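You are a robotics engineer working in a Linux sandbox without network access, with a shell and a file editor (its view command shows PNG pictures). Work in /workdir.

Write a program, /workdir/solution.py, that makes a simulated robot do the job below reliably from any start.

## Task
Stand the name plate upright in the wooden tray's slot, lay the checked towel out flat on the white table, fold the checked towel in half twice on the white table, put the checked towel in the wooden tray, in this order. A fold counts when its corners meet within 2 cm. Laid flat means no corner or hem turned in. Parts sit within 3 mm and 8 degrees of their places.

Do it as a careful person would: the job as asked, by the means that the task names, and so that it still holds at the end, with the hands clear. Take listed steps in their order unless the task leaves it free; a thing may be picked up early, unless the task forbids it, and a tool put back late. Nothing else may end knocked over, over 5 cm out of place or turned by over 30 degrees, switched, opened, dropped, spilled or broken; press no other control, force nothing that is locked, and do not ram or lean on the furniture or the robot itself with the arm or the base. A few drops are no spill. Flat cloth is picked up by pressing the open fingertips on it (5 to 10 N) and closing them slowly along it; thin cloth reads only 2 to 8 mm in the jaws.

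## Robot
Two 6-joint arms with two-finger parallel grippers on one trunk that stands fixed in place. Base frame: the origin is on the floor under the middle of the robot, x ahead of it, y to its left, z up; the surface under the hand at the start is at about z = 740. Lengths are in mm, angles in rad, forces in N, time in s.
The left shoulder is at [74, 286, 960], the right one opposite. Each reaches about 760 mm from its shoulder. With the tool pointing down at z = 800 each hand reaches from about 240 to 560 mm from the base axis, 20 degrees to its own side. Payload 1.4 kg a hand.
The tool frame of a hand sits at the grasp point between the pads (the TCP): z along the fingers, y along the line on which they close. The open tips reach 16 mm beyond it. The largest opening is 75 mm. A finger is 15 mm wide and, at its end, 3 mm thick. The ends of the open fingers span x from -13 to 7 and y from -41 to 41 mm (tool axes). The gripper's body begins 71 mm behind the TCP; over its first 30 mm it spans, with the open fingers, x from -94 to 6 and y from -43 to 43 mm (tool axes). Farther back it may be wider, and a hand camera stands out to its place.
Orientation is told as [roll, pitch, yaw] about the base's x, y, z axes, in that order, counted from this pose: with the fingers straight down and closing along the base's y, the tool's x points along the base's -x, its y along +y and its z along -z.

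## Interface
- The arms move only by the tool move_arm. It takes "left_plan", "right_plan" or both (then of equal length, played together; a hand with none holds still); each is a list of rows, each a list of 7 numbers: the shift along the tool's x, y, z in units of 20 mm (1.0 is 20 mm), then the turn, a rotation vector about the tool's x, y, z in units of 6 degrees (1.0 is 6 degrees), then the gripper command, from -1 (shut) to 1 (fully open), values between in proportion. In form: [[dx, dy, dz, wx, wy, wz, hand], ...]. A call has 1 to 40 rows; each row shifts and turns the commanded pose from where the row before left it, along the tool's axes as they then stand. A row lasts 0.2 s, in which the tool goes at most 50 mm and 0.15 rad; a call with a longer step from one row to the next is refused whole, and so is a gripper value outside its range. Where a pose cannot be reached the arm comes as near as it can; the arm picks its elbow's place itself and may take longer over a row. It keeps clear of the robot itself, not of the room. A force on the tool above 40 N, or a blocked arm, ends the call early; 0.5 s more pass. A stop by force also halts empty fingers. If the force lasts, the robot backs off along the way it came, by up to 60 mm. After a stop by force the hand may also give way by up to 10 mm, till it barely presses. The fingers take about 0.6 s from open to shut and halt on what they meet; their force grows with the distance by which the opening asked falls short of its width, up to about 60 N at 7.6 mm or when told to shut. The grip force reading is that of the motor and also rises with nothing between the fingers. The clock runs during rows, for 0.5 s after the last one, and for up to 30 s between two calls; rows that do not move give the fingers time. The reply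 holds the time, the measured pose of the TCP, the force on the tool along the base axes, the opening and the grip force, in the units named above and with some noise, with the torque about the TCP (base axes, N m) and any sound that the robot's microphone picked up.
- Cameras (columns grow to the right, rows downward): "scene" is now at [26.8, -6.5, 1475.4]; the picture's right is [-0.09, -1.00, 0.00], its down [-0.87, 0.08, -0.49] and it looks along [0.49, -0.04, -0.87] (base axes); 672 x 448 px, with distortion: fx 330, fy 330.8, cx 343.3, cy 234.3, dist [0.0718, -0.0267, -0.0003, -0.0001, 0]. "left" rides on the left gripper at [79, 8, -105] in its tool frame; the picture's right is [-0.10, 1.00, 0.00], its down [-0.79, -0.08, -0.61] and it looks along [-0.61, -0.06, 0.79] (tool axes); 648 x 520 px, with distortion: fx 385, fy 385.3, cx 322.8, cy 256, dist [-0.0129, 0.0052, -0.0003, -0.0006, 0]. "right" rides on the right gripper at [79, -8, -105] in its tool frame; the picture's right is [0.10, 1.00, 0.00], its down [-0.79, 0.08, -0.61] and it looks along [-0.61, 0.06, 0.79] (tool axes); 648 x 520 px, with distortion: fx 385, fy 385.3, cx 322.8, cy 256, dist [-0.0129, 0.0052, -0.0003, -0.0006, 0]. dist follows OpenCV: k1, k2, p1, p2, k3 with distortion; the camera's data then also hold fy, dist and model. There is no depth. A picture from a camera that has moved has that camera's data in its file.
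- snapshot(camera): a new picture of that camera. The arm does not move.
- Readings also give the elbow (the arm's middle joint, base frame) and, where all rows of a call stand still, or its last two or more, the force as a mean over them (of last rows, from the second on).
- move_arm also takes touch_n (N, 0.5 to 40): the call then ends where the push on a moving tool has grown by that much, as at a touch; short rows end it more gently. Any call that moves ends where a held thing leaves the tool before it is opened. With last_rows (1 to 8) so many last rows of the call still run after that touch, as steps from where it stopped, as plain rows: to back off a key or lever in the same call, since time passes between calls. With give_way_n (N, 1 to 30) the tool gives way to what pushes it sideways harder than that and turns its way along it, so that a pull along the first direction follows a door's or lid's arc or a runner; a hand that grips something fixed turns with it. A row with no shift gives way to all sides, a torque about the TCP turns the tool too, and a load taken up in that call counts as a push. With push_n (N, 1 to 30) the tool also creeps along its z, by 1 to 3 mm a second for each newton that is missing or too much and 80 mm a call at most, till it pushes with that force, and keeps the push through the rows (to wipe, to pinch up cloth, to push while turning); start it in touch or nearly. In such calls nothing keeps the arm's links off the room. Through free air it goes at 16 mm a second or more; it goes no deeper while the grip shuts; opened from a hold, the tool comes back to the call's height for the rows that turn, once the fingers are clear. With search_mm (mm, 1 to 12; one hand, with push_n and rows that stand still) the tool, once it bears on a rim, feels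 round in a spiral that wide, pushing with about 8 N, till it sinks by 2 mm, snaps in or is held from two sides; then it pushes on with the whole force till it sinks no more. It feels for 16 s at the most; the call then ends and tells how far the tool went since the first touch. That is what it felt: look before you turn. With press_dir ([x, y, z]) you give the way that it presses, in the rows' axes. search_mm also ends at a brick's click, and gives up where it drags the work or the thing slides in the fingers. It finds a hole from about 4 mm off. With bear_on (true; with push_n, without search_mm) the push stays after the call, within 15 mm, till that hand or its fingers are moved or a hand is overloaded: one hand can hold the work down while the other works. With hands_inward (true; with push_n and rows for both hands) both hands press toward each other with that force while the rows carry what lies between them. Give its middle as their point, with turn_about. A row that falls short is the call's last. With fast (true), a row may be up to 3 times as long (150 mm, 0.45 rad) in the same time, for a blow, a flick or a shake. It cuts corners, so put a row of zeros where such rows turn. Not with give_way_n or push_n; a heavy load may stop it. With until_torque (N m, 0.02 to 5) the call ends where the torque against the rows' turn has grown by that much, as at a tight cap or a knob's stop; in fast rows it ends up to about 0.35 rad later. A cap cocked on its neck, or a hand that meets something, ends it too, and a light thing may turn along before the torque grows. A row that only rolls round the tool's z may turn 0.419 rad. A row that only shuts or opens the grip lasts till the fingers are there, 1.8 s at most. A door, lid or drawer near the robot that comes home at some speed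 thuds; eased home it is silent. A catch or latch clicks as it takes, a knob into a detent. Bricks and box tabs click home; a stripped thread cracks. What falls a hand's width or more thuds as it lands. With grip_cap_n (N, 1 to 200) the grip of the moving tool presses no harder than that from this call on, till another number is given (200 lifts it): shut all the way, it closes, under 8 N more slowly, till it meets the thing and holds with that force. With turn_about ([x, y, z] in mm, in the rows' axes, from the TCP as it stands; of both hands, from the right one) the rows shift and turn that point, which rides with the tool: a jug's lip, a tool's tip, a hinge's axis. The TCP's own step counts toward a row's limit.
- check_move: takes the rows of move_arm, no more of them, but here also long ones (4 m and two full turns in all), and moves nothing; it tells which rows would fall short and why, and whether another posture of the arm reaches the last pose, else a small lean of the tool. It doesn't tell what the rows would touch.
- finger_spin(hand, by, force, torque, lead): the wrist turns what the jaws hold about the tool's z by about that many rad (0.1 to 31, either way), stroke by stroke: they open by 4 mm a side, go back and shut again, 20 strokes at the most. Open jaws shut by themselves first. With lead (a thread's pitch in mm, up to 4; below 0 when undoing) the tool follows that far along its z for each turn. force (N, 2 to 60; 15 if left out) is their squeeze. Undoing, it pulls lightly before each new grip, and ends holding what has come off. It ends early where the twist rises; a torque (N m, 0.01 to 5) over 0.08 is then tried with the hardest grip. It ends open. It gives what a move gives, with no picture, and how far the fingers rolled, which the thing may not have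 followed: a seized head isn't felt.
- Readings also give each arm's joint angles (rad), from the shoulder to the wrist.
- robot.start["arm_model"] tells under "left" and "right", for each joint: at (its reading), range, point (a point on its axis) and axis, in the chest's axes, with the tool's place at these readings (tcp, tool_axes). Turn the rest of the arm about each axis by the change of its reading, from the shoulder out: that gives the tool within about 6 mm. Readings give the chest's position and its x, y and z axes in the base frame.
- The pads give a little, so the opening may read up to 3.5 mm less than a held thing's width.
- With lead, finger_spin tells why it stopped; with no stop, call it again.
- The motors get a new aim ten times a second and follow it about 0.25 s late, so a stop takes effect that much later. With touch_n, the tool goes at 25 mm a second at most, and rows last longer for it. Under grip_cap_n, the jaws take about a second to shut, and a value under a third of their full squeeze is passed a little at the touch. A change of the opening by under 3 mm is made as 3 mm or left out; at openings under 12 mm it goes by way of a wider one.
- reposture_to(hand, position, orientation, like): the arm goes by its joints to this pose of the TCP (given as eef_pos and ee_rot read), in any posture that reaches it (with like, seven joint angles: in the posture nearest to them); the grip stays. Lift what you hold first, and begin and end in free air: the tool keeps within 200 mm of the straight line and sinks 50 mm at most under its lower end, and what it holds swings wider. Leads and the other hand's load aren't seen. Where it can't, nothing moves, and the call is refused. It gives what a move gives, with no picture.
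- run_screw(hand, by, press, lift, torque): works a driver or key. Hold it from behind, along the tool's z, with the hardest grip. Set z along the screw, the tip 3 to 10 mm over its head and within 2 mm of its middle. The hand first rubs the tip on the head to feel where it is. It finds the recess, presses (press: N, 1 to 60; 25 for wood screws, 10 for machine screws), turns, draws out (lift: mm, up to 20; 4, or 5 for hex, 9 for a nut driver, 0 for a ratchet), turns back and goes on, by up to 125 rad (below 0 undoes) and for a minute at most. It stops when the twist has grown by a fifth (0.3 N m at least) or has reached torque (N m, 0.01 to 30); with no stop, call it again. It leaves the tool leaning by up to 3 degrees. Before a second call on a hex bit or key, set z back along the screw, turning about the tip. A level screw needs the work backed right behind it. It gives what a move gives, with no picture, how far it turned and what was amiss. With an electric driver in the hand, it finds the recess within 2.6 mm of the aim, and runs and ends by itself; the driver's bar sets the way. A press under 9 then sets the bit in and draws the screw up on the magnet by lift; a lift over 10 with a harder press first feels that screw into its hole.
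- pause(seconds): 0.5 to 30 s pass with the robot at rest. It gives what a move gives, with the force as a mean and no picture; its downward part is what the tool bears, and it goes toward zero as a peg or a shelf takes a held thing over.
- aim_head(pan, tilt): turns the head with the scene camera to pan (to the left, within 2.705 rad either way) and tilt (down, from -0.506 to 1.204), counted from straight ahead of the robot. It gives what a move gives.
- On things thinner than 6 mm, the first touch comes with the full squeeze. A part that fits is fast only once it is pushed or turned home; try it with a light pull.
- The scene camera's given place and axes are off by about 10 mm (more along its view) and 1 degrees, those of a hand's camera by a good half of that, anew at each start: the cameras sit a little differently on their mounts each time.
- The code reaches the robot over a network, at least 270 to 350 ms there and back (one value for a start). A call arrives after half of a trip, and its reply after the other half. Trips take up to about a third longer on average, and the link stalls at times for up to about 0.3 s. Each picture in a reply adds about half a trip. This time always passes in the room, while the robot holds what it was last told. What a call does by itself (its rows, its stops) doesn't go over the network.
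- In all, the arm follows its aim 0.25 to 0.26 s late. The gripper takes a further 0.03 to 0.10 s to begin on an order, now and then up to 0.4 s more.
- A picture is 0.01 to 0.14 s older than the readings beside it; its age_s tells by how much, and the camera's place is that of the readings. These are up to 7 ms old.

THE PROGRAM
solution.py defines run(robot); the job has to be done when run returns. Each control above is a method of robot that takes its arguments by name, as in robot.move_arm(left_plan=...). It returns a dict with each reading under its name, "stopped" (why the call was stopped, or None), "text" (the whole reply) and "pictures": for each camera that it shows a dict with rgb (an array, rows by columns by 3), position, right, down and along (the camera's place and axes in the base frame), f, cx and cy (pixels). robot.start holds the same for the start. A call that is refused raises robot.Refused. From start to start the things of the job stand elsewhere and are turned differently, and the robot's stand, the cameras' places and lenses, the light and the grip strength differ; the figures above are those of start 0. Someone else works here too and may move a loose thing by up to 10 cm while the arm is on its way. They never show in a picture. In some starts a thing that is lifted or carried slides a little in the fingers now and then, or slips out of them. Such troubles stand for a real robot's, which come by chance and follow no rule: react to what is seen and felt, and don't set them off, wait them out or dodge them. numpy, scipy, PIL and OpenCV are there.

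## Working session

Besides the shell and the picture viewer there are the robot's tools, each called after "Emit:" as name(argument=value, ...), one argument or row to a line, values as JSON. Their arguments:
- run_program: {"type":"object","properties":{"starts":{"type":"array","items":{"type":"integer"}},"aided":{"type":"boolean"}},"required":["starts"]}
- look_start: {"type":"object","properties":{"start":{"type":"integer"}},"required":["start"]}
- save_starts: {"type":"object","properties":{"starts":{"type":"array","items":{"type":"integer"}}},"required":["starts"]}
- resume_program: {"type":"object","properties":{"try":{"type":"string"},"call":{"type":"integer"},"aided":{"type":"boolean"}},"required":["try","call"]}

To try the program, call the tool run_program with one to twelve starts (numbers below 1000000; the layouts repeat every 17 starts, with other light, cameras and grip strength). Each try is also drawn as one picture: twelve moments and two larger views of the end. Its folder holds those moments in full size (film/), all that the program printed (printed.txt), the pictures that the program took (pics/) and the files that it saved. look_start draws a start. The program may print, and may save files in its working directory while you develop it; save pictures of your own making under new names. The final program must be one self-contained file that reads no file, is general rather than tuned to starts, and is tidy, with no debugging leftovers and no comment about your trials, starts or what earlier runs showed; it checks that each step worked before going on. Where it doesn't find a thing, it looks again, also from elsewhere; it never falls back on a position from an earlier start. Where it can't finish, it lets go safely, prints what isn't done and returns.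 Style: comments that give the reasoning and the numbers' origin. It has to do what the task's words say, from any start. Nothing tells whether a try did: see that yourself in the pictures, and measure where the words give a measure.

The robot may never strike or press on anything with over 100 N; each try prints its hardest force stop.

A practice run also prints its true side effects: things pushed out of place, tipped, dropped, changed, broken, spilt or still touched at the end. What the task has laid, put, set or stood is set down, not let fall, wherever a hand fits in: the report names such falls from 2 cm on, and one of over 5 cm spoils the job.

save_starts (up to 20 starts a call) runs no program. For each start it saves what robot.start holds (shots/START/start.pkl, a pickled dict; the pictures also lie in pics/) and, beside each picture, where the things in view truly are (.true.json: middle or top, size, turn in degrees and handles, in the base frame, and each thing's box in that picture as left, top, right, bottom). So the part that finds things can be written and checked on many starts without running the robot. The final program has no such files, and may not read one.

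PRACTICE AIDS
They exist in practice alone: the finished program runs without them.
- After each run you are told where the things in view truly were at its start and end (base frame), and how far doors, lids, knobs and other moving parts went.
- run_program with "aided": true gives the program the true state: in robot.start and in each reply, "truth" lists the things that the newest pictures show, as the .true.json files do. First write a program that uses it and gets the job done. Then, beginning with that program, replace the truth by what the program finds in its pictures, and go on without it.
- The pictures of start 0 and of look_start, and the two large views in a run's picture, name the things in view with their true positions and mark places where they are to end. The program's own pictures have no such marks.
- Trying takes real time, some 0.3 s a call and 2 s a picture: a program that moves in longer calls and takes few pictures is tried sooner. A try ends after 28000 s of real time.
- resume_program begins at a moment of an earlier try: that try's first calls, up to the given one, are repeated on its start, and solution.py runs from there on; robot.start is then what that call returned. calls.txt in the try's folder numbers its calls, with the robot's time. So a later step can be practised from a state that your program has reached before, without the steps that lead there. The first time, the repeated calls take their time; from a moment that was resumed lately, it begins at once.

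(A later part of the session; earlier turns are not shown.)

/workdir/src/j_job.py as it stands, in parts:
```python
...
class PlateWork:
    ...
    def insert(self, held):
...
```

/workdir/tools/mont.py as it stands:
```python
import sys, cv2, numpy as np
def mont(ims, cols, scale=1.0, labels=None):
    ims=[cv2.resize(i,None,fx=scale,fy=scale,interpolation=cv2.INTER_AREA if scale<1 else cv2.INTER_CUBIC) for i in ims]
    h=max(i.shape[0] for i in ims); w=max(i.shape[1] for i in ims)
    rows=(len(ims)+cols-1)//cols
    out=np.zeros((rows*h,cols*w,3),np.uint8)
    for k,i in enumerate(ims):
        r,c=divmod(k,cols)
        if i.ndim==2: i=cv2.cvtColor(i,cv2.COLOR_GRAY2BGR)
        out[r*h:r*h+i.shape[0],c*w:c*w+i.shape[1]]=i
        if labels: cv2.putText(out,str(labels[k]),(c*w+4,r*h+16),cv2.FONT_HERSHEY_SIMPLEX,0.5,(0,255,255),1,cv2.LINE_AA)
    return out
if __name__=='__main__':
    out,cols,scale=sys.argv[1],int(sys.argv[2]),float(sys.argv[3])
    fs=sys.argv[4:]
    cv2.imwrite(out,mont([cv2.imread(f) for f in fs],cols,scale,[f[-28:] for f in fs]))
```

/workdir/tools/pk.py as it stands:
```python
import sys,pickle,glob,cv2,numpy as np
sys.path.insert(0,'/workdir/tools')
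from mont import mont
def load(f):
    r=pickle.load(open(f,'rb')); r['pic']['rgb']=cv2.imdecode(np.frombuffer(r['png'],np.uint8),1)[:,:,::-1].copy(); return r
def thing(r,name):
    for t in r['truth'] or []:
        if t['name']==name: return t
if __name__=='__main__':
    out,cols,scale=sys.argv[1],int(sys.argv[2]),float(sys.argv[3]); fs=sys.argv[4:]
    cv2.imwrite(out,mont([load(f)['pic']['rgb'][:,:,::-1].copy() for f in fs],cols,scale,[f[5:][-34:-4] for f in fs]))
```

```bash
cd /workdir && cat src/k_cloth.py
```

```text
# ---------------------------------------------------------------- handling cloth

PINCH_MM = 44.0          # narrower jaws raise too low a pleat to hold
HEM_GRIP = vec(14, 32)   # from the side and from the held hem: the sides then hang straight
LOW_Z = TABLE_Z + 15     # fingertips at the end of a lay-down
STRIP_Z = TABLE_Z + 45   # down to here the strip of cloth beyond the fingers hangs free
WIDE_SPAN = 260.0        # two grippers that face each other need this much

# Where to pinch, the heading along which the jaws are to close, and the heading toward the towel's middle.
Spot = namedtuple("Spot", "point closing inward")


class Lost(Exception):
    """The towel isn't in the hand, or not where it was seen: look again."""


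class OutOfReach(Lost):
    """No pose of the hand gets to that spot."""


def both(angle):
    """A direction for the left hand and its mirror image for the right one."""
    return {hand: SIDE[hand] * np.radians(angle) for hand in HANDS}


def yaw_of(R):
    return heading(R[:, 1]) - np.pi / 2


def shifted(spot, shift):
    return spot._replace(point=spot.point + shift)


def by_hand(spots):
    return dict(zip(HANDS, sorted(spots, key=lambda spot: -spot.point[1])))


def line_spots(sheet, v, inset):
    """The two grips on the line that lies v mm from the hem 0-1; their jaws close across it, toward a larger v."""
    frames = sheet.frames(vec((inset, v), (TOWEL[0] - inset, v)))
    return by_hand(Spot(frame[:2], frame[2] + np.pi / 2, frame[2] + turn) for frame, turn in zip(frames, (0, np.pi)))


def glide(start, end, high, low):
    """The way of a lay-down. It sinks at 45 degrees and then levels out, so that the hand outruns the cloth it pays out."""
    return [np.r_[start + s * (end - start), low + (high - low) * (1 - s) ** 1.4] for s in np.linspace(0, 1, 8)]


class ClothHands:
    """Pinches, stretches and lays down. The towel is stiff and keeps its creases. So the jaws close along
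    its threads (a slanting crease turns a corner in), each hand turns with the cloth it holds, and cloth is
    always laid down trailing, which draws it flat."""

    def __init__(self, station):
        self.station, self.body = station, station.body
        self.holds = {}       # for each hand that holds cloth: the heading toward the towel's middle, counted from its yaw
        for arm in self.body.arm.values():
            arm.floor = self.floor

    def floor(self, points):
        """The height of the table, the tray, the name plate or the robot's stand, with some room round them."""
        stand = (points[..., 0] < 170) & (np.abs(points[..., 1]) < 420)
        points = into(self.station.tray, points)
        tray, plate = (np.abs(points) < TRAY_HALF + 25).all(-1), (np.abs(points - (BOX_X, 0)) < (55, 75)).all(-1)
        return np.select([stand, plate, tray], [895, RIM_Z + 35, RIM_Z], TABLE_Z)

    def look(self):
        return self.station.look_at_table(self.holds)

    def room(self, half=TOWEL[0] / 2 + 40, wish=0.0):
        """The table's near and far x, and the y nearest to wish that has that much free table on both sides."""
        (near, right), (far, left) = self.station.table
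        rim = out_of(self.station.tray, TRAY_HALF * SQUARE)[:, 1]
        right, left = (right, rim.min()) if self.station.near == "left" else (rim.max(), left)
        spare = min(half, (left - right) / 2)
        return near, far, float(np.clip(wish, right + spare, left - spare))

    def nearer_hand(self, point):
        return "left" if point[1] > 0 else "right"

    def azimuth(self, hand, point):
        return heading(point - self.body.arm[hand].base[:2])

    def pinch_pose(self, hand, spot, slew=20):
        """Of the two yaws that close the jaws that way, the one whose camera looks at the cloth, if the arm allows."""
        low, high = self.station.table
        wish = heading(along(spot.inward) + 0.3 * along(self.azimuth(hand, spot.point) - SIDE[hand] * 0.5))
        yaw = wish + wrap(spot.closing + np.pi / 2 - wish, np.pi)
        if ((spot.point > low + 20) & (spot.point < high - 60)).all():
            for turn, off in ((0, 10), (np.pi, 10), (0, slew), (np.pi, slew)):
                pose = self.body.arm[hand].reach(at_height(spot.point, TABLE_Z), yaw + turn, 0.0, True, off)
                if pose is not None:
                    return pose
        raise OutOfReach("%s %s" % (hand, spot.point))

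    def within_reach(self, spots):
        try:
            return all([self.pinch_pose(hand, spot) for hand, spot in spots.items()])
        except OutOfReach:
            return False

    def hover(self, poses, height, grip):
        self.body.move({h: (p + height * UP, R) for h, (p, R) in poses.items()}, by_joints=True, grip=grip)
        self.body.settle(poses)

    def peer(self, spots, height):
        """Each hand's own view of its spot from that height; backing off keeps the spot between the fingers."""
        poses = {}
        for hand, spot in spots.items():
            p, R = self.pinch_pose(hand, spot, 60)
            p, arm = p + height * UP, self.body.arm[hand]
            back = p - 0.6 * (height - 30) * along(yaw_of(R))
            poses[hand] = (back, R) if arm.fits(back, R, 0.05) else (p, R) if arm.fits(p, R, 0.03) else (
                arm.reach(at_height(spot.point, TABLE_Z + height), yaw_of(R)))
            if poses[hand] is None:
                raise OutOfReach
        self.hover(poses, 0, 1.0)
        return {hand: Top(self.body.look(hand), self.station.table, self.station.tray) for hand in spots}

    def match(self, spots, top):
        """The scene camera is off by up to 20 mm, half the pattern's period. So each hand looks for the
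        towel's outline from high up, and then for the checks round its spot. Returns the shifts and the close views."""
        shifts = dict.fromkeys(spots, vec(0, 0))
        for height, radius, reach in ((150, 240, 36), (30, 70, 14)):
            views = self.peer({h: shifted(spot, shifts[h]) for h, spot in spots.items()}, height)
            for hand, close in views.items():
                shifts[hand], likeness = top.offset(close, spots[hand].point, shifts[hand], radius, reach)
                if likeness < 0.76:
                    raise Lost
        return shifts, views

    def take(self, spots, top):
        shifts = self.match(spots, top)[0]
        self.pinch({hand: shifted(spot, shifts[hand]) for hand, spot in spots.items()})

    def pressed(self, hand, p, R, less=0.0):
        """The aim that presses the fingertips down at that pose. The arm is the softer the farther it reaches. Fingertips
        that lie beyond the wrist would skid outward as it gives way, by about a fifth of that overhang."""
        arm = self.body.arm[hand]
        out = (p - arm.base) * (1, 1, 0)
        overhang = (p + TIP * R[:, 2] - arm.points(arm.joints(p, R))[2]) @ unit(out)
        return p - (PRESS - less + 0.06 * max(norm(out) - 420, -60)) * UP - 0.2 * max(overhang, 0) * unit(out), R

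    def level(self, hands):
        """Half a degree of roll puts all the load on one fingertip, which then only drags the cloth. The
        torque (0.15 N m or more) tells which one, so each hand rolls till it turns round."""
        body, sides = self.body, dict.fromkeys(hands, 0)
        for _ in range(5):
            goals = {}
            for hand, before in list(sides.items()):
                p, R = body.aim(hand)
                axis = unit(np.cross(UP, R[:, 1]))
                torque = axis @ body.now[hand + "_moment"]
                print("   level", hand[0], "%.2f" % torque)
                sides[hand] = side = np.sign(torque) * (abs(torque) > 0.08)
                if side:
                    axes = rot(np.radians(0.45 if side == -before else 0.9) * side * axis) @ R
                    goals[hand] = p + TIP * (R - axes)[:, 2], axes
                if side in (0, -before):
                    del sides[hand]
            if goals:
                body.move(goals, rest=int(bool(sides)))
            if not sides:
                return

    def press(self, poses, tolerance):
        """Presses the open fingertips down at these poses. The joints' friction sets them off by some mm;
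        if that is too much along the line on which they close, they try once more."""
        body, misses = self.body, dict.fromkeys(poses, 0.0)
        for _ in range(2):
            aims = {h: (p - misses[h] * R[:, 1], R) for h, (p, R) in poses.items()}
            body.move({h: [(p + 12 * UP, R), (p + 3 * UP, R), self.pressed(h, p, R)] for h, (p, R) in aims.items()}, step=10, rest=1)
            misses = {h: (body.pose(h)[0] - p) @ unit(R[:, 1] * (1, 1, 0)) for h, (p, R) in poses.items()}
            print("   miss", np.array(list(misses.values())))
            if max(map(abs, misses.values())) < tolerance:
                break
        self.level(poses)

    def pinch(self, spots, tolerance=8):
        """Presses the open fingertips on the cloth and closes them along it."""
        body = self.body
        poses = {hand: self.pinch_pose(hand, spot, 30) for hand, spot in spots.items()}
        self.hover(poses, np.clip(min(body.tip(hand)[2] for hand in spots) - TABLE_Z - 8, 22, 55), opening(PINCH_MM))
        self.press(poses, tolerance)
        felt = {h: (np.degrees(body.pose(h)[1][2, 1]), body.pose(h)[1][:, 0] @ body.now[h + "_moment"], body.tip(h)[2] - TABLE_Z, body.now[h + "_wrist_force"][2]) for h in poses}
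        if body.jaws(poses, -1.0, rows=5):
            body.jaws(poses, -1.0, rows=2)          # a pleat that gives way can end the call early
        body.move({h: (p + 16 * UP, R) for h, (p, R) in poses.items()}, step=14)
        for hand, (p, R) in poses.items():
            dev_pinch(body, hand, poses[hand], felt[hand])
            if body.width(hand) > 0.5:
                self.holds[hand] = spots[hand].inward - yaw_of(R)
        if any(hand not in self.holds for hand in spots):
            raise Lost

    def inward(self, hand):
        return yaw_of(self.body.aim(hand)[1]) + self.holds[hand]

    def carry(self, ways, step=30):
        """ways: for each hand a list of places for its fingertips, each with the heading that its cloth is to have there."""
        goals = {}
        for hand, way in ways.items():
            goals[hand] = [self.body.arm[hand].hold(tip, inward - self.holds[hand], *swing) for tip, inward, *swing in way]
            if any(pose is None for pose in goals[hand]):
                raise Lost("no hold %s %s" % (hand, way))
        stopped = self.body.move(goals, step=step, by_joints=True)
        if stopped: print("STOP", stopped[:70], {h: self.body.tip(h).round() for h in ways})
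        if stopped or any(self.body.width(hand) < 0.3 for hand in ways):
            raise Lost

    def carry_pair(self, way, span, inward, swing=0.0):
        """The fingers swing away from the robot by that angle along the way."""
        self.carry({h: [(middle + vec(0, SIDE[h] * span / 2, 0), inward[h], share * swing)
                        for middle, share in zip(way, np.linspace(0, 1, len(way)))] for h in HANDS}, 25)

    def stretch(self, middle, most, inward):
        """Lifts the towel, turns it square to the robot and moves the hands apart till it holds them back; returns that span."""
        body, ways = self.body, {}
        left, right = (body.tip(hand) for hand in HANDS)
        span, turn = min(max(norm(left - right) - 15, WIDE_SPAN), most - 8), heading(left - right) - np.pi / 2
        for hand in HANDS:
            ways[hand] = [(s * middle + (1 - s) * (left + right) / 2 + SIDE[hand] * span / 2 * along(np.pi / 2 + share * turn),
                           self.inward(hand) if share == 1 else inward[hand] + share * turn) for s, share in ((0.25, 1), (0.65, 0.5), (1, 0))]
        self.carry(ways)
        while True:
            lag = sum(SIDE[h] * (body.aim(h)[0] - body.pose(h)[0])[1] for h in HANDS)
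            if lag > 12 or span >= most:
                print("  span %.0f lag %.0f" % (span, lag))
                return span - np.clip(lag - 6, 0, 20)
            span = min(span + 22, most)
            self.carry_pair([middle], span, inward)

    def release(self, slides):
        """The fingertips open while they press on the table: that spreads the pleat again. Sliding
        meanwhile, they spread it to that side only."""
        body, lands, strokes, ups = self.body, {}, {}, {}
        for hand, slide in slides.items():
            p, R = body.aim(hand)
            p, R = body.arm[hand].reach(at_height(p + TIP * R[:, 2] + slide, TABLE_Z), yaw_of(R), 0.0, True, 40) or (p + slide, R)
            del self.holds[hand]
            down = self.pressed(hand, p, R, 6)[0]
            lands[hand], ups[hand] = [(p - slide + 8 * UP, R), (down - slide, R)], (p + 60 * UP, R)
            strokes[hand] = [(down - max(1 - s, 0) * slide, R, opening(min(s + 0.2, 1) * (PINCH_MM + 8)))
                             for s in np.linspace(0, 1.2, 7)]
        body.move(lands, step=9)
        body.play(strokes)
        body.move(ups, step=15)

    def let_go(self, hands):
        self.release(dict.fromkeys(hands, np.zeros(3)))

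    def put_down(self):
        """Lowers whatever the hands still hold to the table and lets go; empty hands rise clear of it."""
        body = self.body
        self.holds = {hand: hold for hand, hold in self.holds.items() if body.width(hand) > 0.3}
        tips = {hand: body.tip(hand) for hand in self.holds}
        if any(tip[2] > STRIP_Z + 15 for tip in tips.values()):
            near, _, y = self.room()
            shift = vec(max(near + 140, 400), y, 0) - np.mean(list(tips.values()), 0)
            for hand, tip in tips.items():
                tips[hand] = [body.arm[hand].hold(at_height(tip + shift, z), yaw_of(body.aim(hand)[1]))
                              for z in (max(tip[2], 1000), STRIP_Z)]
            body.move({hand: way for hand, way in tips.items() if all(way)}, step=25, by_joints=True)
        if self.holds:
            self.let_go(list(self.holds))
        low = {hand: body.pose(hand) for hand in HANDS if body.tip(hand)[2] < STRIP_Z}
        if low:
            self.hover(low, 50, 1.0)

    def lay_doubled(self, hanging, span, way, end, aside=0.0):
        """Both hands lift the towel by the line they hold and lay it down, going away from the robot (way = 1) or toward it,
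        with that line at x = end. The part that leads ends underneath. The hems first brush along the table, which sweeps them back."""
        y, run = self.room(wish=aside)[2], vec(way, 0)
        span = self.stretch(vec(450, y, TABLE_Z + hanging + 25), span, both(-90))
        start = vec(end, y) - (hanging + 20) * run
        brush = at_height(np.clip(start - V.get('brush', 120) * run, (240, -np.inf), (self.room()[1] - 60, np.inf)), TABLE_Z + hanging - 10)
        if way > 0 or not V.get('swing', 50):
            self.carry_pair([brush + 25 * UP, brush] + glide(start, vec(end, y), TABLE_Z + hanging - 45, LOW_Z), span, both(-90))
            return self.release(dict.fromkeys(HANDS, way * vec(PINCH_MM / 2, 0, 0)))
        self.carry_pair([brush + 25 * UP, brush], span, both(-90))
        self.carry_pair(glide(start, vec(end, y), TABLE_Z + hanging - 45, TABLE_Z + 6), span, both(-90), np.radians(V.get('swing', 50)))
        self.slip_off(vec(-1, 0, 0))

    def slip_off(self, out):
        """Lets go with the fingers lying along the cloth: the upper one lifts, and the lower one draws out from under it."""
        body = self.body
        poses = {hand: body.aim(hand) for hand in self.holds}
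        print("   slip", [(body.tip(h), np.degrees(np.arccos(-R[2, 2])).round()) for h, (p, R) in poses.items()])
        body.play({h: [(p + width / 2 * R[:, 1] * np.sign(R[2, 1]) + back * out + 0.2 * back * UP, R, opening(width + 3))
                       for width, back in ((6, 0), (12, 0), (12, 0), (12, 8), (12, 16), (12, 24), (12, 34))] for h, (p, R) in poses.items()})
        self.holds.clear()
        body.move({h: (body.aim(h)[0] + 80 * UP, R) for h, (_, R) in poses.items()}, step=20)
```

```bash
cd /workdir && python tools/pk.py tmp/a.png 3 0.85 runs/121_start5/s033_left.pkl runs/121_start5/s034_right.pkl runs/121_start5/s041_scene.pkl runs/121_start5/s047_scene.pkl runs/121_start5/s049_left.pkl runs/121_start5/s050_right.pkl runs/121_start5/s061_scene.pkl runs/121_start5/s063_scene.pkl runs/121_start5/s065_left.pkl runs/121_start5/s066_right.pkl runs/121_start5/s076_left.pkl runs/121_start5/s078_scene.pkl && echo ok
```

```text
ok
```

View /workdir/tmp/a.png

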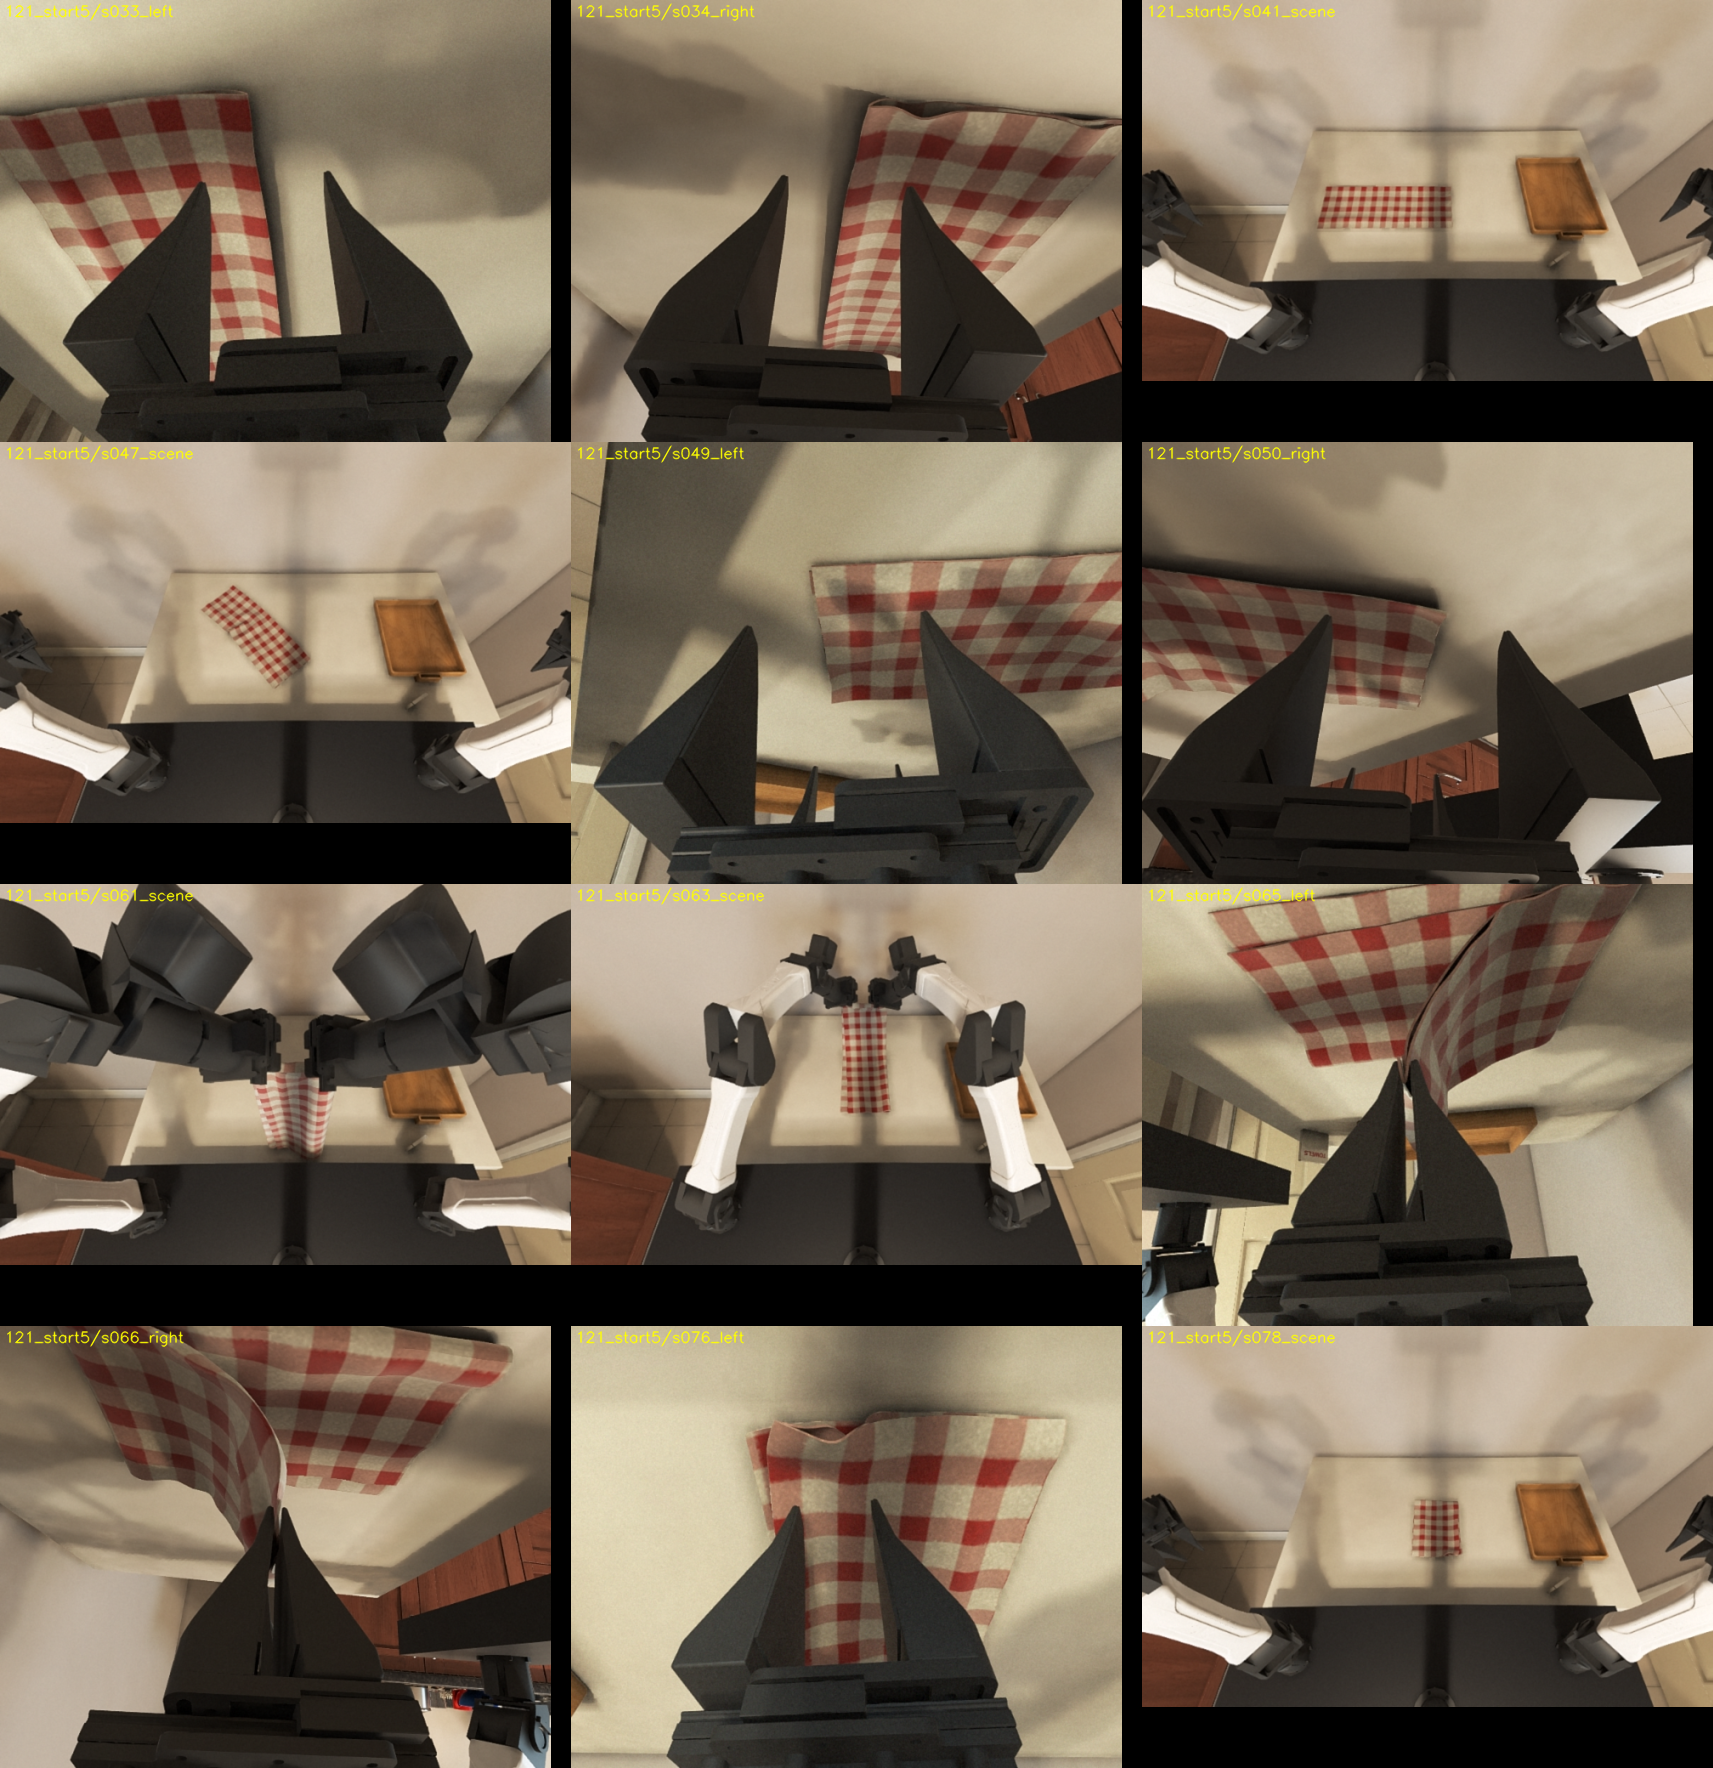

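```bash
cd /workdir && for r in 086 087 088 089 090 118 120; do echo "== $r"; grep -h FOLD runs/${r}_start*/log.txt runs/${r}_start*/printed.txt 2>/dev/null | sed 's/FOLD.*true//' | head -14; done
```

```text
== 086
#2 t340  217,72,1 216,69,0 -217,63,0 -212,69,2 gaps [3, 8, 430, 434, 435, 429]
#6 t346  -1,72,1 -2,69,0 -436,71,0 -431,77,2 gaps [3, 8, 430, 434, 435, 429]
#13 t357  -59,67,70 -60,57,66 -430,71,0 -426,77,2 gaps [10, 7, 373, 376, 377, 372]
#16 t364  457,-176,446 452,-175,437 470,-103,35 421,-139,44 gaps [10, 61, 405, 408, 417, 395]
#19 t372  460,93,195 454,93,187 497,-116,0 448,-102,0 gaps [10, 50, 276, 283, 288, 270]
#24 t379  464,-89,15 454,-89,11 497,-116,0 447,-102,0 gaps [10, 51, 26, 51, 45, 18]
#30 t388  30,-55,5 16,-55,2 46,-12,0 18,-56,0 gaps [14, 51, 12, 52, 46, 3]
{'v': 55} #2 t340  217,72,1 216,69,0 -217,63,0 -212,69,2 gaps [3, 8, 430, 434, 435, 429]
#6 t346  -1,72,1 -2,69,0 -436,71,0 -431,77,2 gaps [3, 8, 430, 434, 435, 429]
#13 t357  -59,67,70 -60,57,66 -430,71,0 -426,77,2 gaps [10, 7, 373, 376, 377, 372]
#16 t364  457,-176,446 452,-175,437 470,-103,35 421,-139,44 gaps [10, 61, 405, 408, 417, 395]
#19 t372  460,93,195 454,93,187 497,-116,0 448,-102,0 gaps [10, 50, 276, 283, 288, 270]
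#24 t379  464,-89,15 454,-89,11 497,-116,0 447,-102,0 gaps [10, 51, 26, 51, 45, 18]
#30 t388  30,-55,5 16,-55,2 46,-12,0 18,-56,0 gaps [14, 51, 12, 52, 46, 3]
== 087
#11 t378  -306,154,1 -302,155,0 -38,-71,0 -37,-76,3 gaps [4, 5, 354, 347, 350, 351]
#17 t390  305,69,15 285,65,10 277,74,418 275,79,421 gaps [21, 6, 407, 408, 404, 411]
#19 t397  294,80,0 282,71,0 553,74,183 551,79,186 gaps [15, 6, 317, 327, 317, 327]
#24 t405  294,80,0 282,71,0 305,75,8 304,80,12 gaps [15, 6, 15, 24, 14, 26]
#32 t416  -104,75,1 -116,66,0 -95,72,3 -117,77,8 gaps [15, 23, 14, 22, 9, 13]
{} #11 t378  -306,154,1 -302,155,0 -38,-71,0 -37,-76,3 gaps [4, 5, 354, 347, 350, 351]
#17 t390  305,69,15 285,65,10 277,74,418 275,79,421 gaps [21, 6, 407, 408, 404, 411]
#19 t397  294,80,0 282,71,0 553,74,183 551,79,186 gaps [15, 6, 317, 327, 317, 327]
#24 t405  294,80,0 282,71,0 305,75,8 304,80,12 gaps [15, 6, 15, 24, 14, 26]
#32 t416  -104,75,1 -116,66,0 -95,72,3 -117,77,8 gaps [15, 23, 14, 22, 9, 13]
== 088
#2 t410  289,77,0 278,69,0 299,72,8 302,77,13 gaps [13, 7, 18, 22, 13, 28]
#5 t413  287,79,0 274,70,0 274,72,3 274,78,14 gaps [15, 12, 19, 3, 15, 16]
#8 t415  287,80,0 275,71,0 268,72,0 271,79,3 gaps [15, 8, 16, 7, 20, 9]
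{'tilt': 35, 'z': 752, 'dx': -5, 'k': 1, 'W': 24} #2 t410  289,77,0 278,69,0 299,72,8 302,77,13 gaps [13, 7, 18, 22, 13, 28]
#5 t413  287,79,0 274,70,0 274,72,3 274,78,14 gaps [15, 12, 19, 3, 15, 16]
#8 t415  287,80,0 275,71,0 268,72,0 271,79,3 gaps [15, 8, 16, 7, 20, 9]
== 089
#4 t392  268,67,15 246,63,10 238,72,418 235,77,421 gaps [22, 6, 407, 408, 404, 411]
#6 t396  284,81,1 271,74,0 364,76,358 362,81,362 gaps [14, 6, 369, 369, 365, 373]
#8 t399  293,81,0 283,73,0 493,76,277 491,82,281 gaps [12, 7, 343, 347, 341, 349]
#10 t403  314,83,0 305,75,0 617,75,167 614,81,170 gaps [12, 7, 344, 353, 346, 352]
#13 t409  314,83,0 305,75,0 370,82,61 369,87,65 gaps [12, 6, 85, 89, 82, 92]
#14 t412  313,82,0 304,75,0 343,78,10 345,84,15 gaps [11, 8, 35, 40, 31, 44]
#19 t417  313,85,0 304,77,1 321,80,3 321,88,12 gaps [12, 12, 14, 17, 9, 23]
#21 t422  -113,74,0 -121,66,1 -104,69,3 -105,77,12 gaps [12, 12, 14, 17, 9, 23]
{'x0': 240, 'x1': 620} #4 t392  268,67,15 246,63,10 238,72,418 235,77,421 gaps [22, 6, 407, 408, 404, 411]
#6 t396  284,81,1 271,74,0 364,76,358 362,81,362 gaps [14, 6, 369, 369, 365, 373]
#8 t399  293,81,0 283,73,0 493,76,277 491,82,281 gaps [12, 7, 343, 347, 341, 349]
#10 t403  314,83,0 305,75,0 617,75,167 614,81,170 gaps [12, 7, 344, 353, 346, 352]
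#13 t409  314,83,0 305,75,0 370,82,61 369,87,65 gaps [12, 6, 85, 89, 82, 92]
#14 t412  313,82,0 304,75,0 343,78,10 345,84,15 gaps [11, 8, 35, 40, 31, 44]
== 090
#4 t431  313,85,0 304,77,1 317,79,2 317,88,4 gaps [12, 9, 6, 13, 7, 17]
#6 t433  313,85,1 304,77,0 315,79,3 316,89,3 gaps [12, 10, 5, 11, 6, 17]
#9 t438  313,84,1 304,77,0 315,79,3 316,89,5 gaps [11, 10, 7, 11, 5, 17]
#11 t441  313,85,1 304,78,0 315,80,3 317,90,5 gaps [11, 10, 7, 11, 5, 18]
{'x': 337} #4 t431  313,85,0 304,77,1 317,79,2 317,88,4 gaps [12, 9, 6, 13, 7, 17]
#6 t433  313,85,1 304,77,0 315,79,3 316,89,3 gaps [12, 10, 5, 11, 6, 17]
#9 t438  313,84,1 304,77,0 315,79,3 316,89,5 gaps [11, 10, 7, 11, 5, 17]
#11 t441  313,85,1 304,78,0 315,80,3 317,90,5 gaps [11, 10, 7, 11, 5, 18]
== 118
#2 t330  -220,-70,2 -219,-69,0 217,-67,0 212,-68,3 z [0, 10, 4, 2] 10 gaps [2, 5, 433, 437, 438, 432]
#8 t352  -214,-76,2 -213,-74,0 219,-68,0 214,-70,2 z [0, 6, 0, 2] 6 gaps [3, 5, 428, 432, 434, 427]
#11 t359  -427,-81,2 -426,-79,0 6,-74,0 1,-76,2 z [0, 6, 0, 2] 6 gaps [3, 5, 428, 432, 434, 427]
#21 t381  278,79,19 251,76,11 249,71,418 246,72,424 z [19, 434, 433, 30] 439 gaps [28, 6, 406, 407, 400, 413]
#23 t389  309,91,0 297,80,0 601,71,166 599,72,172 z [0, 0, 172, 156] 187 gaps [16, 6, 337, 346, 336, 347]
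#26 t393  -13,-80,0 -1,-69,0 -108,-63,99 -108,-63,107 z [0, 0, 15, 4] 123 gaps [16, 8, 143, 145, 137, 150]
#32 t403  -11,-79,0 0,-68,0 -2,-65,2 -5,-66,5 z [15, 0, 0, 11] 25 gaps [16, 4, 15, 4, 16, 8]
#38 t421  -10,-79,0 0,-69,0 0,-66,2 -2,-71,3 z [15, 0, 0, 11] 16 gaps [14, 5, 11, 3, 17, 4]
{'a': 1, 'z': 1, 'hand': 'left', 'toward': 90} #2 t330  -220,-70,2 -219,-69,0 217,-67,0 212,-68,3 z [0, 10, 4, 2] 10 gaps [2, 5, 433, 437, 438, 432]
#8 t352  -214,-76,2 -213,-74,0 219,-68,0 214,-70,2 z [0, 6, 0, 2] 6 gaps [3, 5, 428, 432, 434, 427]
#11 t359  -427,-81,2 -426,-79,0 6,-74,0 1,-76,2 z [0, 6, 0, 2] 6 gaps [3, 5, 428, 432, 434, 427]
#21 t381  278,79,19 251,76,11 249,71,418 246,72,424 z [19, 434, 433, 30] 439 gaps [28, 6, 406, 407, 400, 413]
#23 t389  309,91,0 297,80,0 601,71,166 599,72,172 z [0, 0, 172, 156] 187 gaps [16, 6, 337, 346, 336, 347]
#26 t393  -13,-80,0 -1,-69,0 -108,-63,99 -108,-63,107 z [0, 0, 15, 4] 123 gaps [16, 8, 143, 145, 137, 150]
== 120
#5 t382  272,66,19 252,58,10 239,63,419 235,60,428 z [19, 434, 360, 21] 437 gaps [23, 10, 410, 409, 401, 418]
#7 t384  284,66,0 253,58,0 280,64,394 277,62,404 z [180, 25, 399, 21] 414 gaps [32, 10, 404, 394, 394, 404]
#9 t386  287,78,0 256,64,0 318,66,381 315,63,390 z [57, 0, 0, 39] 400 gaps [34, 9, 391, 386, 382, 394]
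#11 t388  292,78,0 266,65,0 357,66,366 355,63,376 z [340, 0, 0, 117] 385 gaps [29, 10, 381, 377, 371, 386]
#13 t391  301,77,0 286,65,0 458,65,310 456,63,320 z [283, 0, 0, 310] 329 gaps [19, 10, 355, 354, 347, 362]
#15 t394  319,78,0 308,68,0 552,65,239 549,62,249 z [214, 0, 0, 237] 258 gaps [14, 10, 339, 341, 334, 346]
#17 t398  343,82,0 333,72,0 649,67,161 644,64,170 z [152, 0, 0, 144] 179 gaps [14, 10, 346, 354, 346, 354]
{'trace': 1, 'stop': 1, 'dip': 40} #5 t382  272,66,19 252,58,10 239,63,419 235,60,428 z [19, 434, 360, 21] 437 gaps [23, 10, 410, 409, 401, 418]
#7 t384  284,66,0 253,58,0 280,64,394 277,62,404 z [180, 25, 399, 21] 414 gaps [32, 10, 404, 394, 394, 404]
#9 t386  287,78,0 256,64,0 318,66,381 315,63,390 z [57, 0, 0, 39] 400 gaps [34, 9, 391, 386, 382, 394]
#11 t388  292,78,0 266,65,0 357,66,366 355,63,376 z [340, 0, 0, 117] 385 gaps [29, 10, 381, 377, 371, 386]
#13 t391  301,77,0 286,65,0 458,65,310 456,63,320 z [283, 0, 0, 310] 329 gaps [19, 10, 355, 354, 347, 362]
#15 t394  319,78,0 308,68,0 552,65,239 549,62,249 z [214, 0, 0, 237] 258 gaps [14, 10, 339, 341, 334, 346]
#17 t398  343,82,0 333,72,0 649,67,161 644,64,170 z [152, 0, 0, 144] 179 gaps [14, 10, 346, 354, 346, 354]
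```

```bash
cd /workdir && cat src/dev.py; cat tools/f.sh; cat exp.py; cat tools/crop.py
```

```text
# ---- development aids
import time as _time, pickle as _pickle
np.set_printoptions(precision=1, suppress=True, linewidth=220)
rad = np.radians
import builtins as _b
say = _b.print
if __name__ == '<run_path>':
    def print(*a, **k):
        with open('log.txt', 'a') as f: _b.print(*a, **k, file=f)


class Spy:
    def __init__(self, robot, verbose=True):
        self._r = robot; self.start = robot.start; self.Refused = robot.Refused; self.n = 0; self.truth = robot.start.get('truth'); self.v = verbose
        self.log = []
        self.last = robot.start

    def __getattr__(self, name):
        f = getattr(self._r, name)
        def call(**k):
            t0 = _time.time()
            r = f(**k); self.n += 1
            if r.get('truth'): self.truth = r['truth']
            if 'left_eef_pos' in r: self.last = r
            if name != 'snapshot' and r.get('stopped') and 'touch_n' not in k and not self.v: print('#%d STOPPED %s' % (self.n, r['stopped'][:100]), [np.round(r[h + '_wrist_force']) for h in HANDS])
            if V.get('trace') and name == 'move_arm' and self.thing('checked towel'):
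                print('#%d' % self.n, ' '.join('%d,%d,%d' % (c[0], c[1], c[2] - 741) for c in self.thing('checked towel')['own_corners']), '|', ' '.join('%d,%d,%d w%.1f' % (*r[h + '_eef_pos'], r[h + '_grip_width']) for h in HANDS))
            if name == 'snapshot':
                rec = dict(pic=r['pictures'][k['camera']], truth=r.get('truth'), cam=k['camera'], state={a: b for a, b in self.last.items() if a not in ('pictures', 'text', 'truth', 'arm_model')})
                rec['pic'] = dict(rec['pic']); rec['png'] = cv2.imencode('.png', rec['pic'].pop('rgb')[:, :, ::-1])[1].tobytes()
                _pickle.dump(rec, open('s%03d_%s.pkl' % (self.n, k['camera']), 'wb'))
                if self.v: print('#%d snap %s' % (self.n, k['camera']))
            elif name == 'move_arm' and self.v:
                s = ''
                for h in HANDS:
                    if h + '_plan' in k:
                        s += ' %s n%d p%s r%s F%s w%.1f g%.0f' % (h[0], len(k[h + '_plan']), np.array(r[h + '_eef_pos']), np.degrees(r[h + '_ee_rot']), np.array(r[h + '_wrist_force']), r[h + '_grip_width'], r[h + '_grip_force'])
                extra = [l for l in r['text'].split('\n') if not l.startswith(('stopped', 'time', 'left_', 'right_', 'left joints', 'right joints', 'chest', 'head'))]
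                print('#%d t%.1f%s %s %s real %.1f' % (self.n, r['time'], s, (r['stopped'] or '')[:90], extra or '', _time.time() - t0))
            return r
        return call

    def thing(self, name):
        for t in self.truth or []:
            if t['name'] == name: return t


def dev_pinch(body, h, pose, felt=(0, 0, 0, 0)):
    t = body.robot.thing('checked towel'); p = pose[0] + TIP * pose[1][:, 2]
    d = np.linalg.norm(np.array(t['own_corners'])[:, :2] - p[:2], axis=1) if t else np.zeros(1)
    print('#%d %s %d,%d y%d w%.1f c%d d%.0f r%.1f M%.2f z%.0f F%.0f' % (body.robot.n, h[0], p[0], p[1], np.degrees(wrap(heading(pose[1][:, 1]) - np.pi / 2)), body.width(h), d.argmin(), d.min(), *felt))


def dev_state(body, sheets):
    t = body.robot.thing('checked towel'); s = sheets[0] if sheets else None
    print('#%d t%.0f open %s' % (body.robot.n, body.now['time'], t and '%s(%s)' % (t['lies_open'], ','.join('%d' % (c[2] - 741) for c in t['own_corners']))), [len(x.members) for x in sheets[:3]],
          s and '%s faults %d slack %.0f' % (' '.join('%.2f' % c.flaw for c in s.corners), s.faults().sum(), s.slack()))
    if body.now['time'] > LIMIT: raise Trouble('time')


def dev_fold(body, frame, seen, sheet):
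    t = body.robot.thing('checked towel'); c = np.array(t['own_corners']) if t else np.zeros((4, 3))
    print('#%d t%.0f FOLD' % (body.robot.n, body.now['time']), frame[:2].round(), np.degrees(frame[2]).round(), seen.round(), sheet and len(sheet.members), 'true',
          ' '.join('%d,%d,%d' % (*into(frame, q), q[2] - 741) for q in c), 'z', t and [int(q[2] - 741) for q in t['corners']], t and int(t['top_z'] - 741), 'gaps', [int(norm(c[a] - c[b])) for a, b in ((0, 1), (2, 3), (0, 3), (1, 2), (0, 2), (1, 3))])


LIMIT = 1e9


def resumed(robot, cal):
    r = Spy(robot, False); s = Station.__new__(Station); b = s.body = Body.__new__(Body); s.robot = b.robot = r
    b.now = r.pause(seconds=0.5); A = np.array
    b.arm = {h: Arm(ARM_MODEL[h], A(b.now["chest position"], float)) for h in HANDS}
    for h in HANDS: b.arm[h].error = A(cal['error'][h])
    b.grip = {h: 1.0 if b.width(h) > 60 else opening(b.width(h)) if b.width(h) > 8 else -1.0 for h in HANDS}
    b.told = {h: b.reading(h) for h in HANDS}
    b.mount = {c: A(m) for c, m in cal['mount'].items()}; b.seat = {h: (A(p), A(R)) for h, (p, R) in cal['seat'].items()}
    s.tray, s.table, s.near = A(cal['tray']), tuple(A(cal['table'])), 'right'
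    save_cal(s)
    return r, s


def save_cal(s):
    _pickle.dump((s.tray, s.body.mount, {h: s.body.arm[h].error for h in HANDS}, s.table), open('cal.pkl', 'wb'))


def blame(e):
    import traceback
    print(type(e).__name__, ' '.join('%s:%d' % (x.name, x.lineno) for x in traceback.extract_tb(e.__traceback__)[1:]), e)


ARM_MODEL = {'left': {'at': [0.77405, 0.30491, 0.0, 1.56032, 1.27357, 1.57446, 0.77004], 'range': [[-2.58309, 3.01942], [-1.53589, 2.05949], [0.0, 0.0], [0.03491, 3.05433], [-1.53589, 1.53589], [0.03491, 3.10669], [-2.05949, 2.05949]], 'point': [[60.0, 300.0, -40.9], [74.3, 286.0, 0.0], [74.3, 286.0, 0.0], [131.0, 230.6, 251.8], [311.1, 54.5, 238.1], [339.5, 26.8, 164.2], [311.4, 54.4, 128.8]], 'axis': [[0.0, 0.0, -1.0], [0.6991, 0.715, 0.0], [0.0, 0.0, 0.0], [0.6991, 0.715, 0.0], [0.6991, 0.715, 0.0], [0.715, -0.6991, 0.0028], [-0.0046, -0.0007, 1.0]], 'slides': [False, False, False, False, False, False, False], 'tcp': [268.0, 54.7, -2.4], 'tool_axes': [[-1.0, 0.004, -0.0046], [0.004, 1.0, 0.0007], [0.0046, 0.0007, -1.0]]}, 'right': {'at': [0.46565, 0.14364, 0.0, 1.60727, 1.38876, 1.56661, 0.46408], 'range': [[-2.58309, 3.01942], [-1.53589, 2.05949], [0.0, 0.0], [0.03491, 3.05433], [-1.53589, 1.53589], [0.03491, 3.10669], [-2.05949, 2.05949]], 'point': [[60.0, -300.0, -40.9], [77.9, -291.0, 0.0], [77.9, -291.0, 0.0], [111.6, -274.0, 261.3], [336.6, -161.0, 276.4], [372.0, -143.2, 202.5], [336.7, -160.8, 167.1]], 'axis': [[0.0, 0.0, 1.0], [-0.4491, 0.8935, 0.0], [0.0, 0.0, 0.0], [-0.4491, 0.8935, 0.0], [-0.4491, 0.8935, 0.0], [-0.8935, -0.4491, -0.0021], [0.0, 0.0046, -1.0]], 'slides': [False, False, False, False, False, False, False], 'tcp': [292.7, -160.2, 36.1], 'tool_axes': [[-1.0, -0.0016, 0.0], [-0.0016, 1.0, 0.0046], [0.0, 0.0046, -1.0]]}}


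V = {}


def dev_look(body, frame):
    body.look('scene'); dev_fold(body, frame, vec(0, 0), None)
#!/bin/bash
cd /workdir; (cat tmp/cal$1.py; echo "V=dict($2)"; cat tmp/e${3:-F}.py) > exp.py; tools/build.sh; python -c "import solution"
CAL = {'tray': [470.95383, -420.139717, 5.9e-05], 'table': [[184.0, -592.0], [774.0, 478.0]], 'mount': {'scene': [-5.174112, 1.276104, -7.936334, 0.012147, 0.008887, 0.004586], 'left': [5.608321, 1.226369, -2.294753, 5.3e-05, -0.00836, -0.004813], 'right': [-0.159121, -1.249999, -0.712735, -0.004183, 0.001761, -0.001017]}, 'error': {'left': [0.003282, -0.001238, -0.000891, 0.000281, 0.014219, 0.010861], 'right': [0.005673, -0.006524, 0.003487, -0.019399, 0.016856, 0.02409]}, 'seat': {'left': ([78.206486, 7.505403, -104.85001], [[-0.097325, -0.786862, -0.609407], [0.995253, -0.076701, -0.059911], [0.000399, -0.612345, 0.790591]]), 'right': ([78.728486, -8.120744, -105.576082], [[0.095925, -0.787028, -0.609414], [0.995388, 0.075464, 0.059222], [-0.000621, -0.612284, 0.790638]])}}
V=dict(z=3)
def run(robot):
    r,s=resumed(robot,CAL); f=Folding(s); b=s.body
    try: f.run(V.get('a',0),rad(V.get('toward',0)),V.get('way',1),V.get('z',3))
    except Exception as e: blame(e); say('not done', repr(e))
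    say(V,''.join(l for l in open('log.txt') if 'offset' not in l and 'level' not in l)[-5500:])
"""crop.py out cols scale files: the region round the fingertips of hand pictures"""
import sys; sys.path.insert(0,'/workdir/tools')
from pk import *
out,cols,scale=sys.argv[1],int(sys.argv[2]),float(sys.argv[3]); fs=[f for f in sys.argv[4:] if 'scene' not in f]
cv2.imwrite(out,mont([load(f)['pic']['rgb'][40:340,170:490,::-1].copy() for f in fs],cols,scale,[f[5:8]+f[-15:-4] for f in fs]))
```

```bash
cd /workdir && cat > tmp/z.py <<'E'
import sys; sys.path.insert(0,'/workdir/tools')
from pk import *
R='runs/121_start5/'
def c(f,x0,y0,x1,y1,s): return cv2.resize(load(R+f)['pic']['rgb'][y0:y1,x0:x1,::-1].copy(),None,fx=s,fy=s,interpolation=cv2.INTER_CUBIC)
ims=[c('s061_scene.pkl',280,200,420,330,5),c('s063_scene.pkl',280,150,420,280,5),c('s065_left.pkl',60,0,410,325,2),c('s066_right.pkl',260,0,610,325,2),c('s041_scene.pkl',40,170,215,300,4),c('s047_scene.pkl',220,155,360,295,5)]
ims=[cv2.resize(i,(700,650)) for i in ims]
cv2.imwrite('tmp/a.png',mont(ims,3))
E
python tmp/z.py && echo ok
```

```text
ok
```

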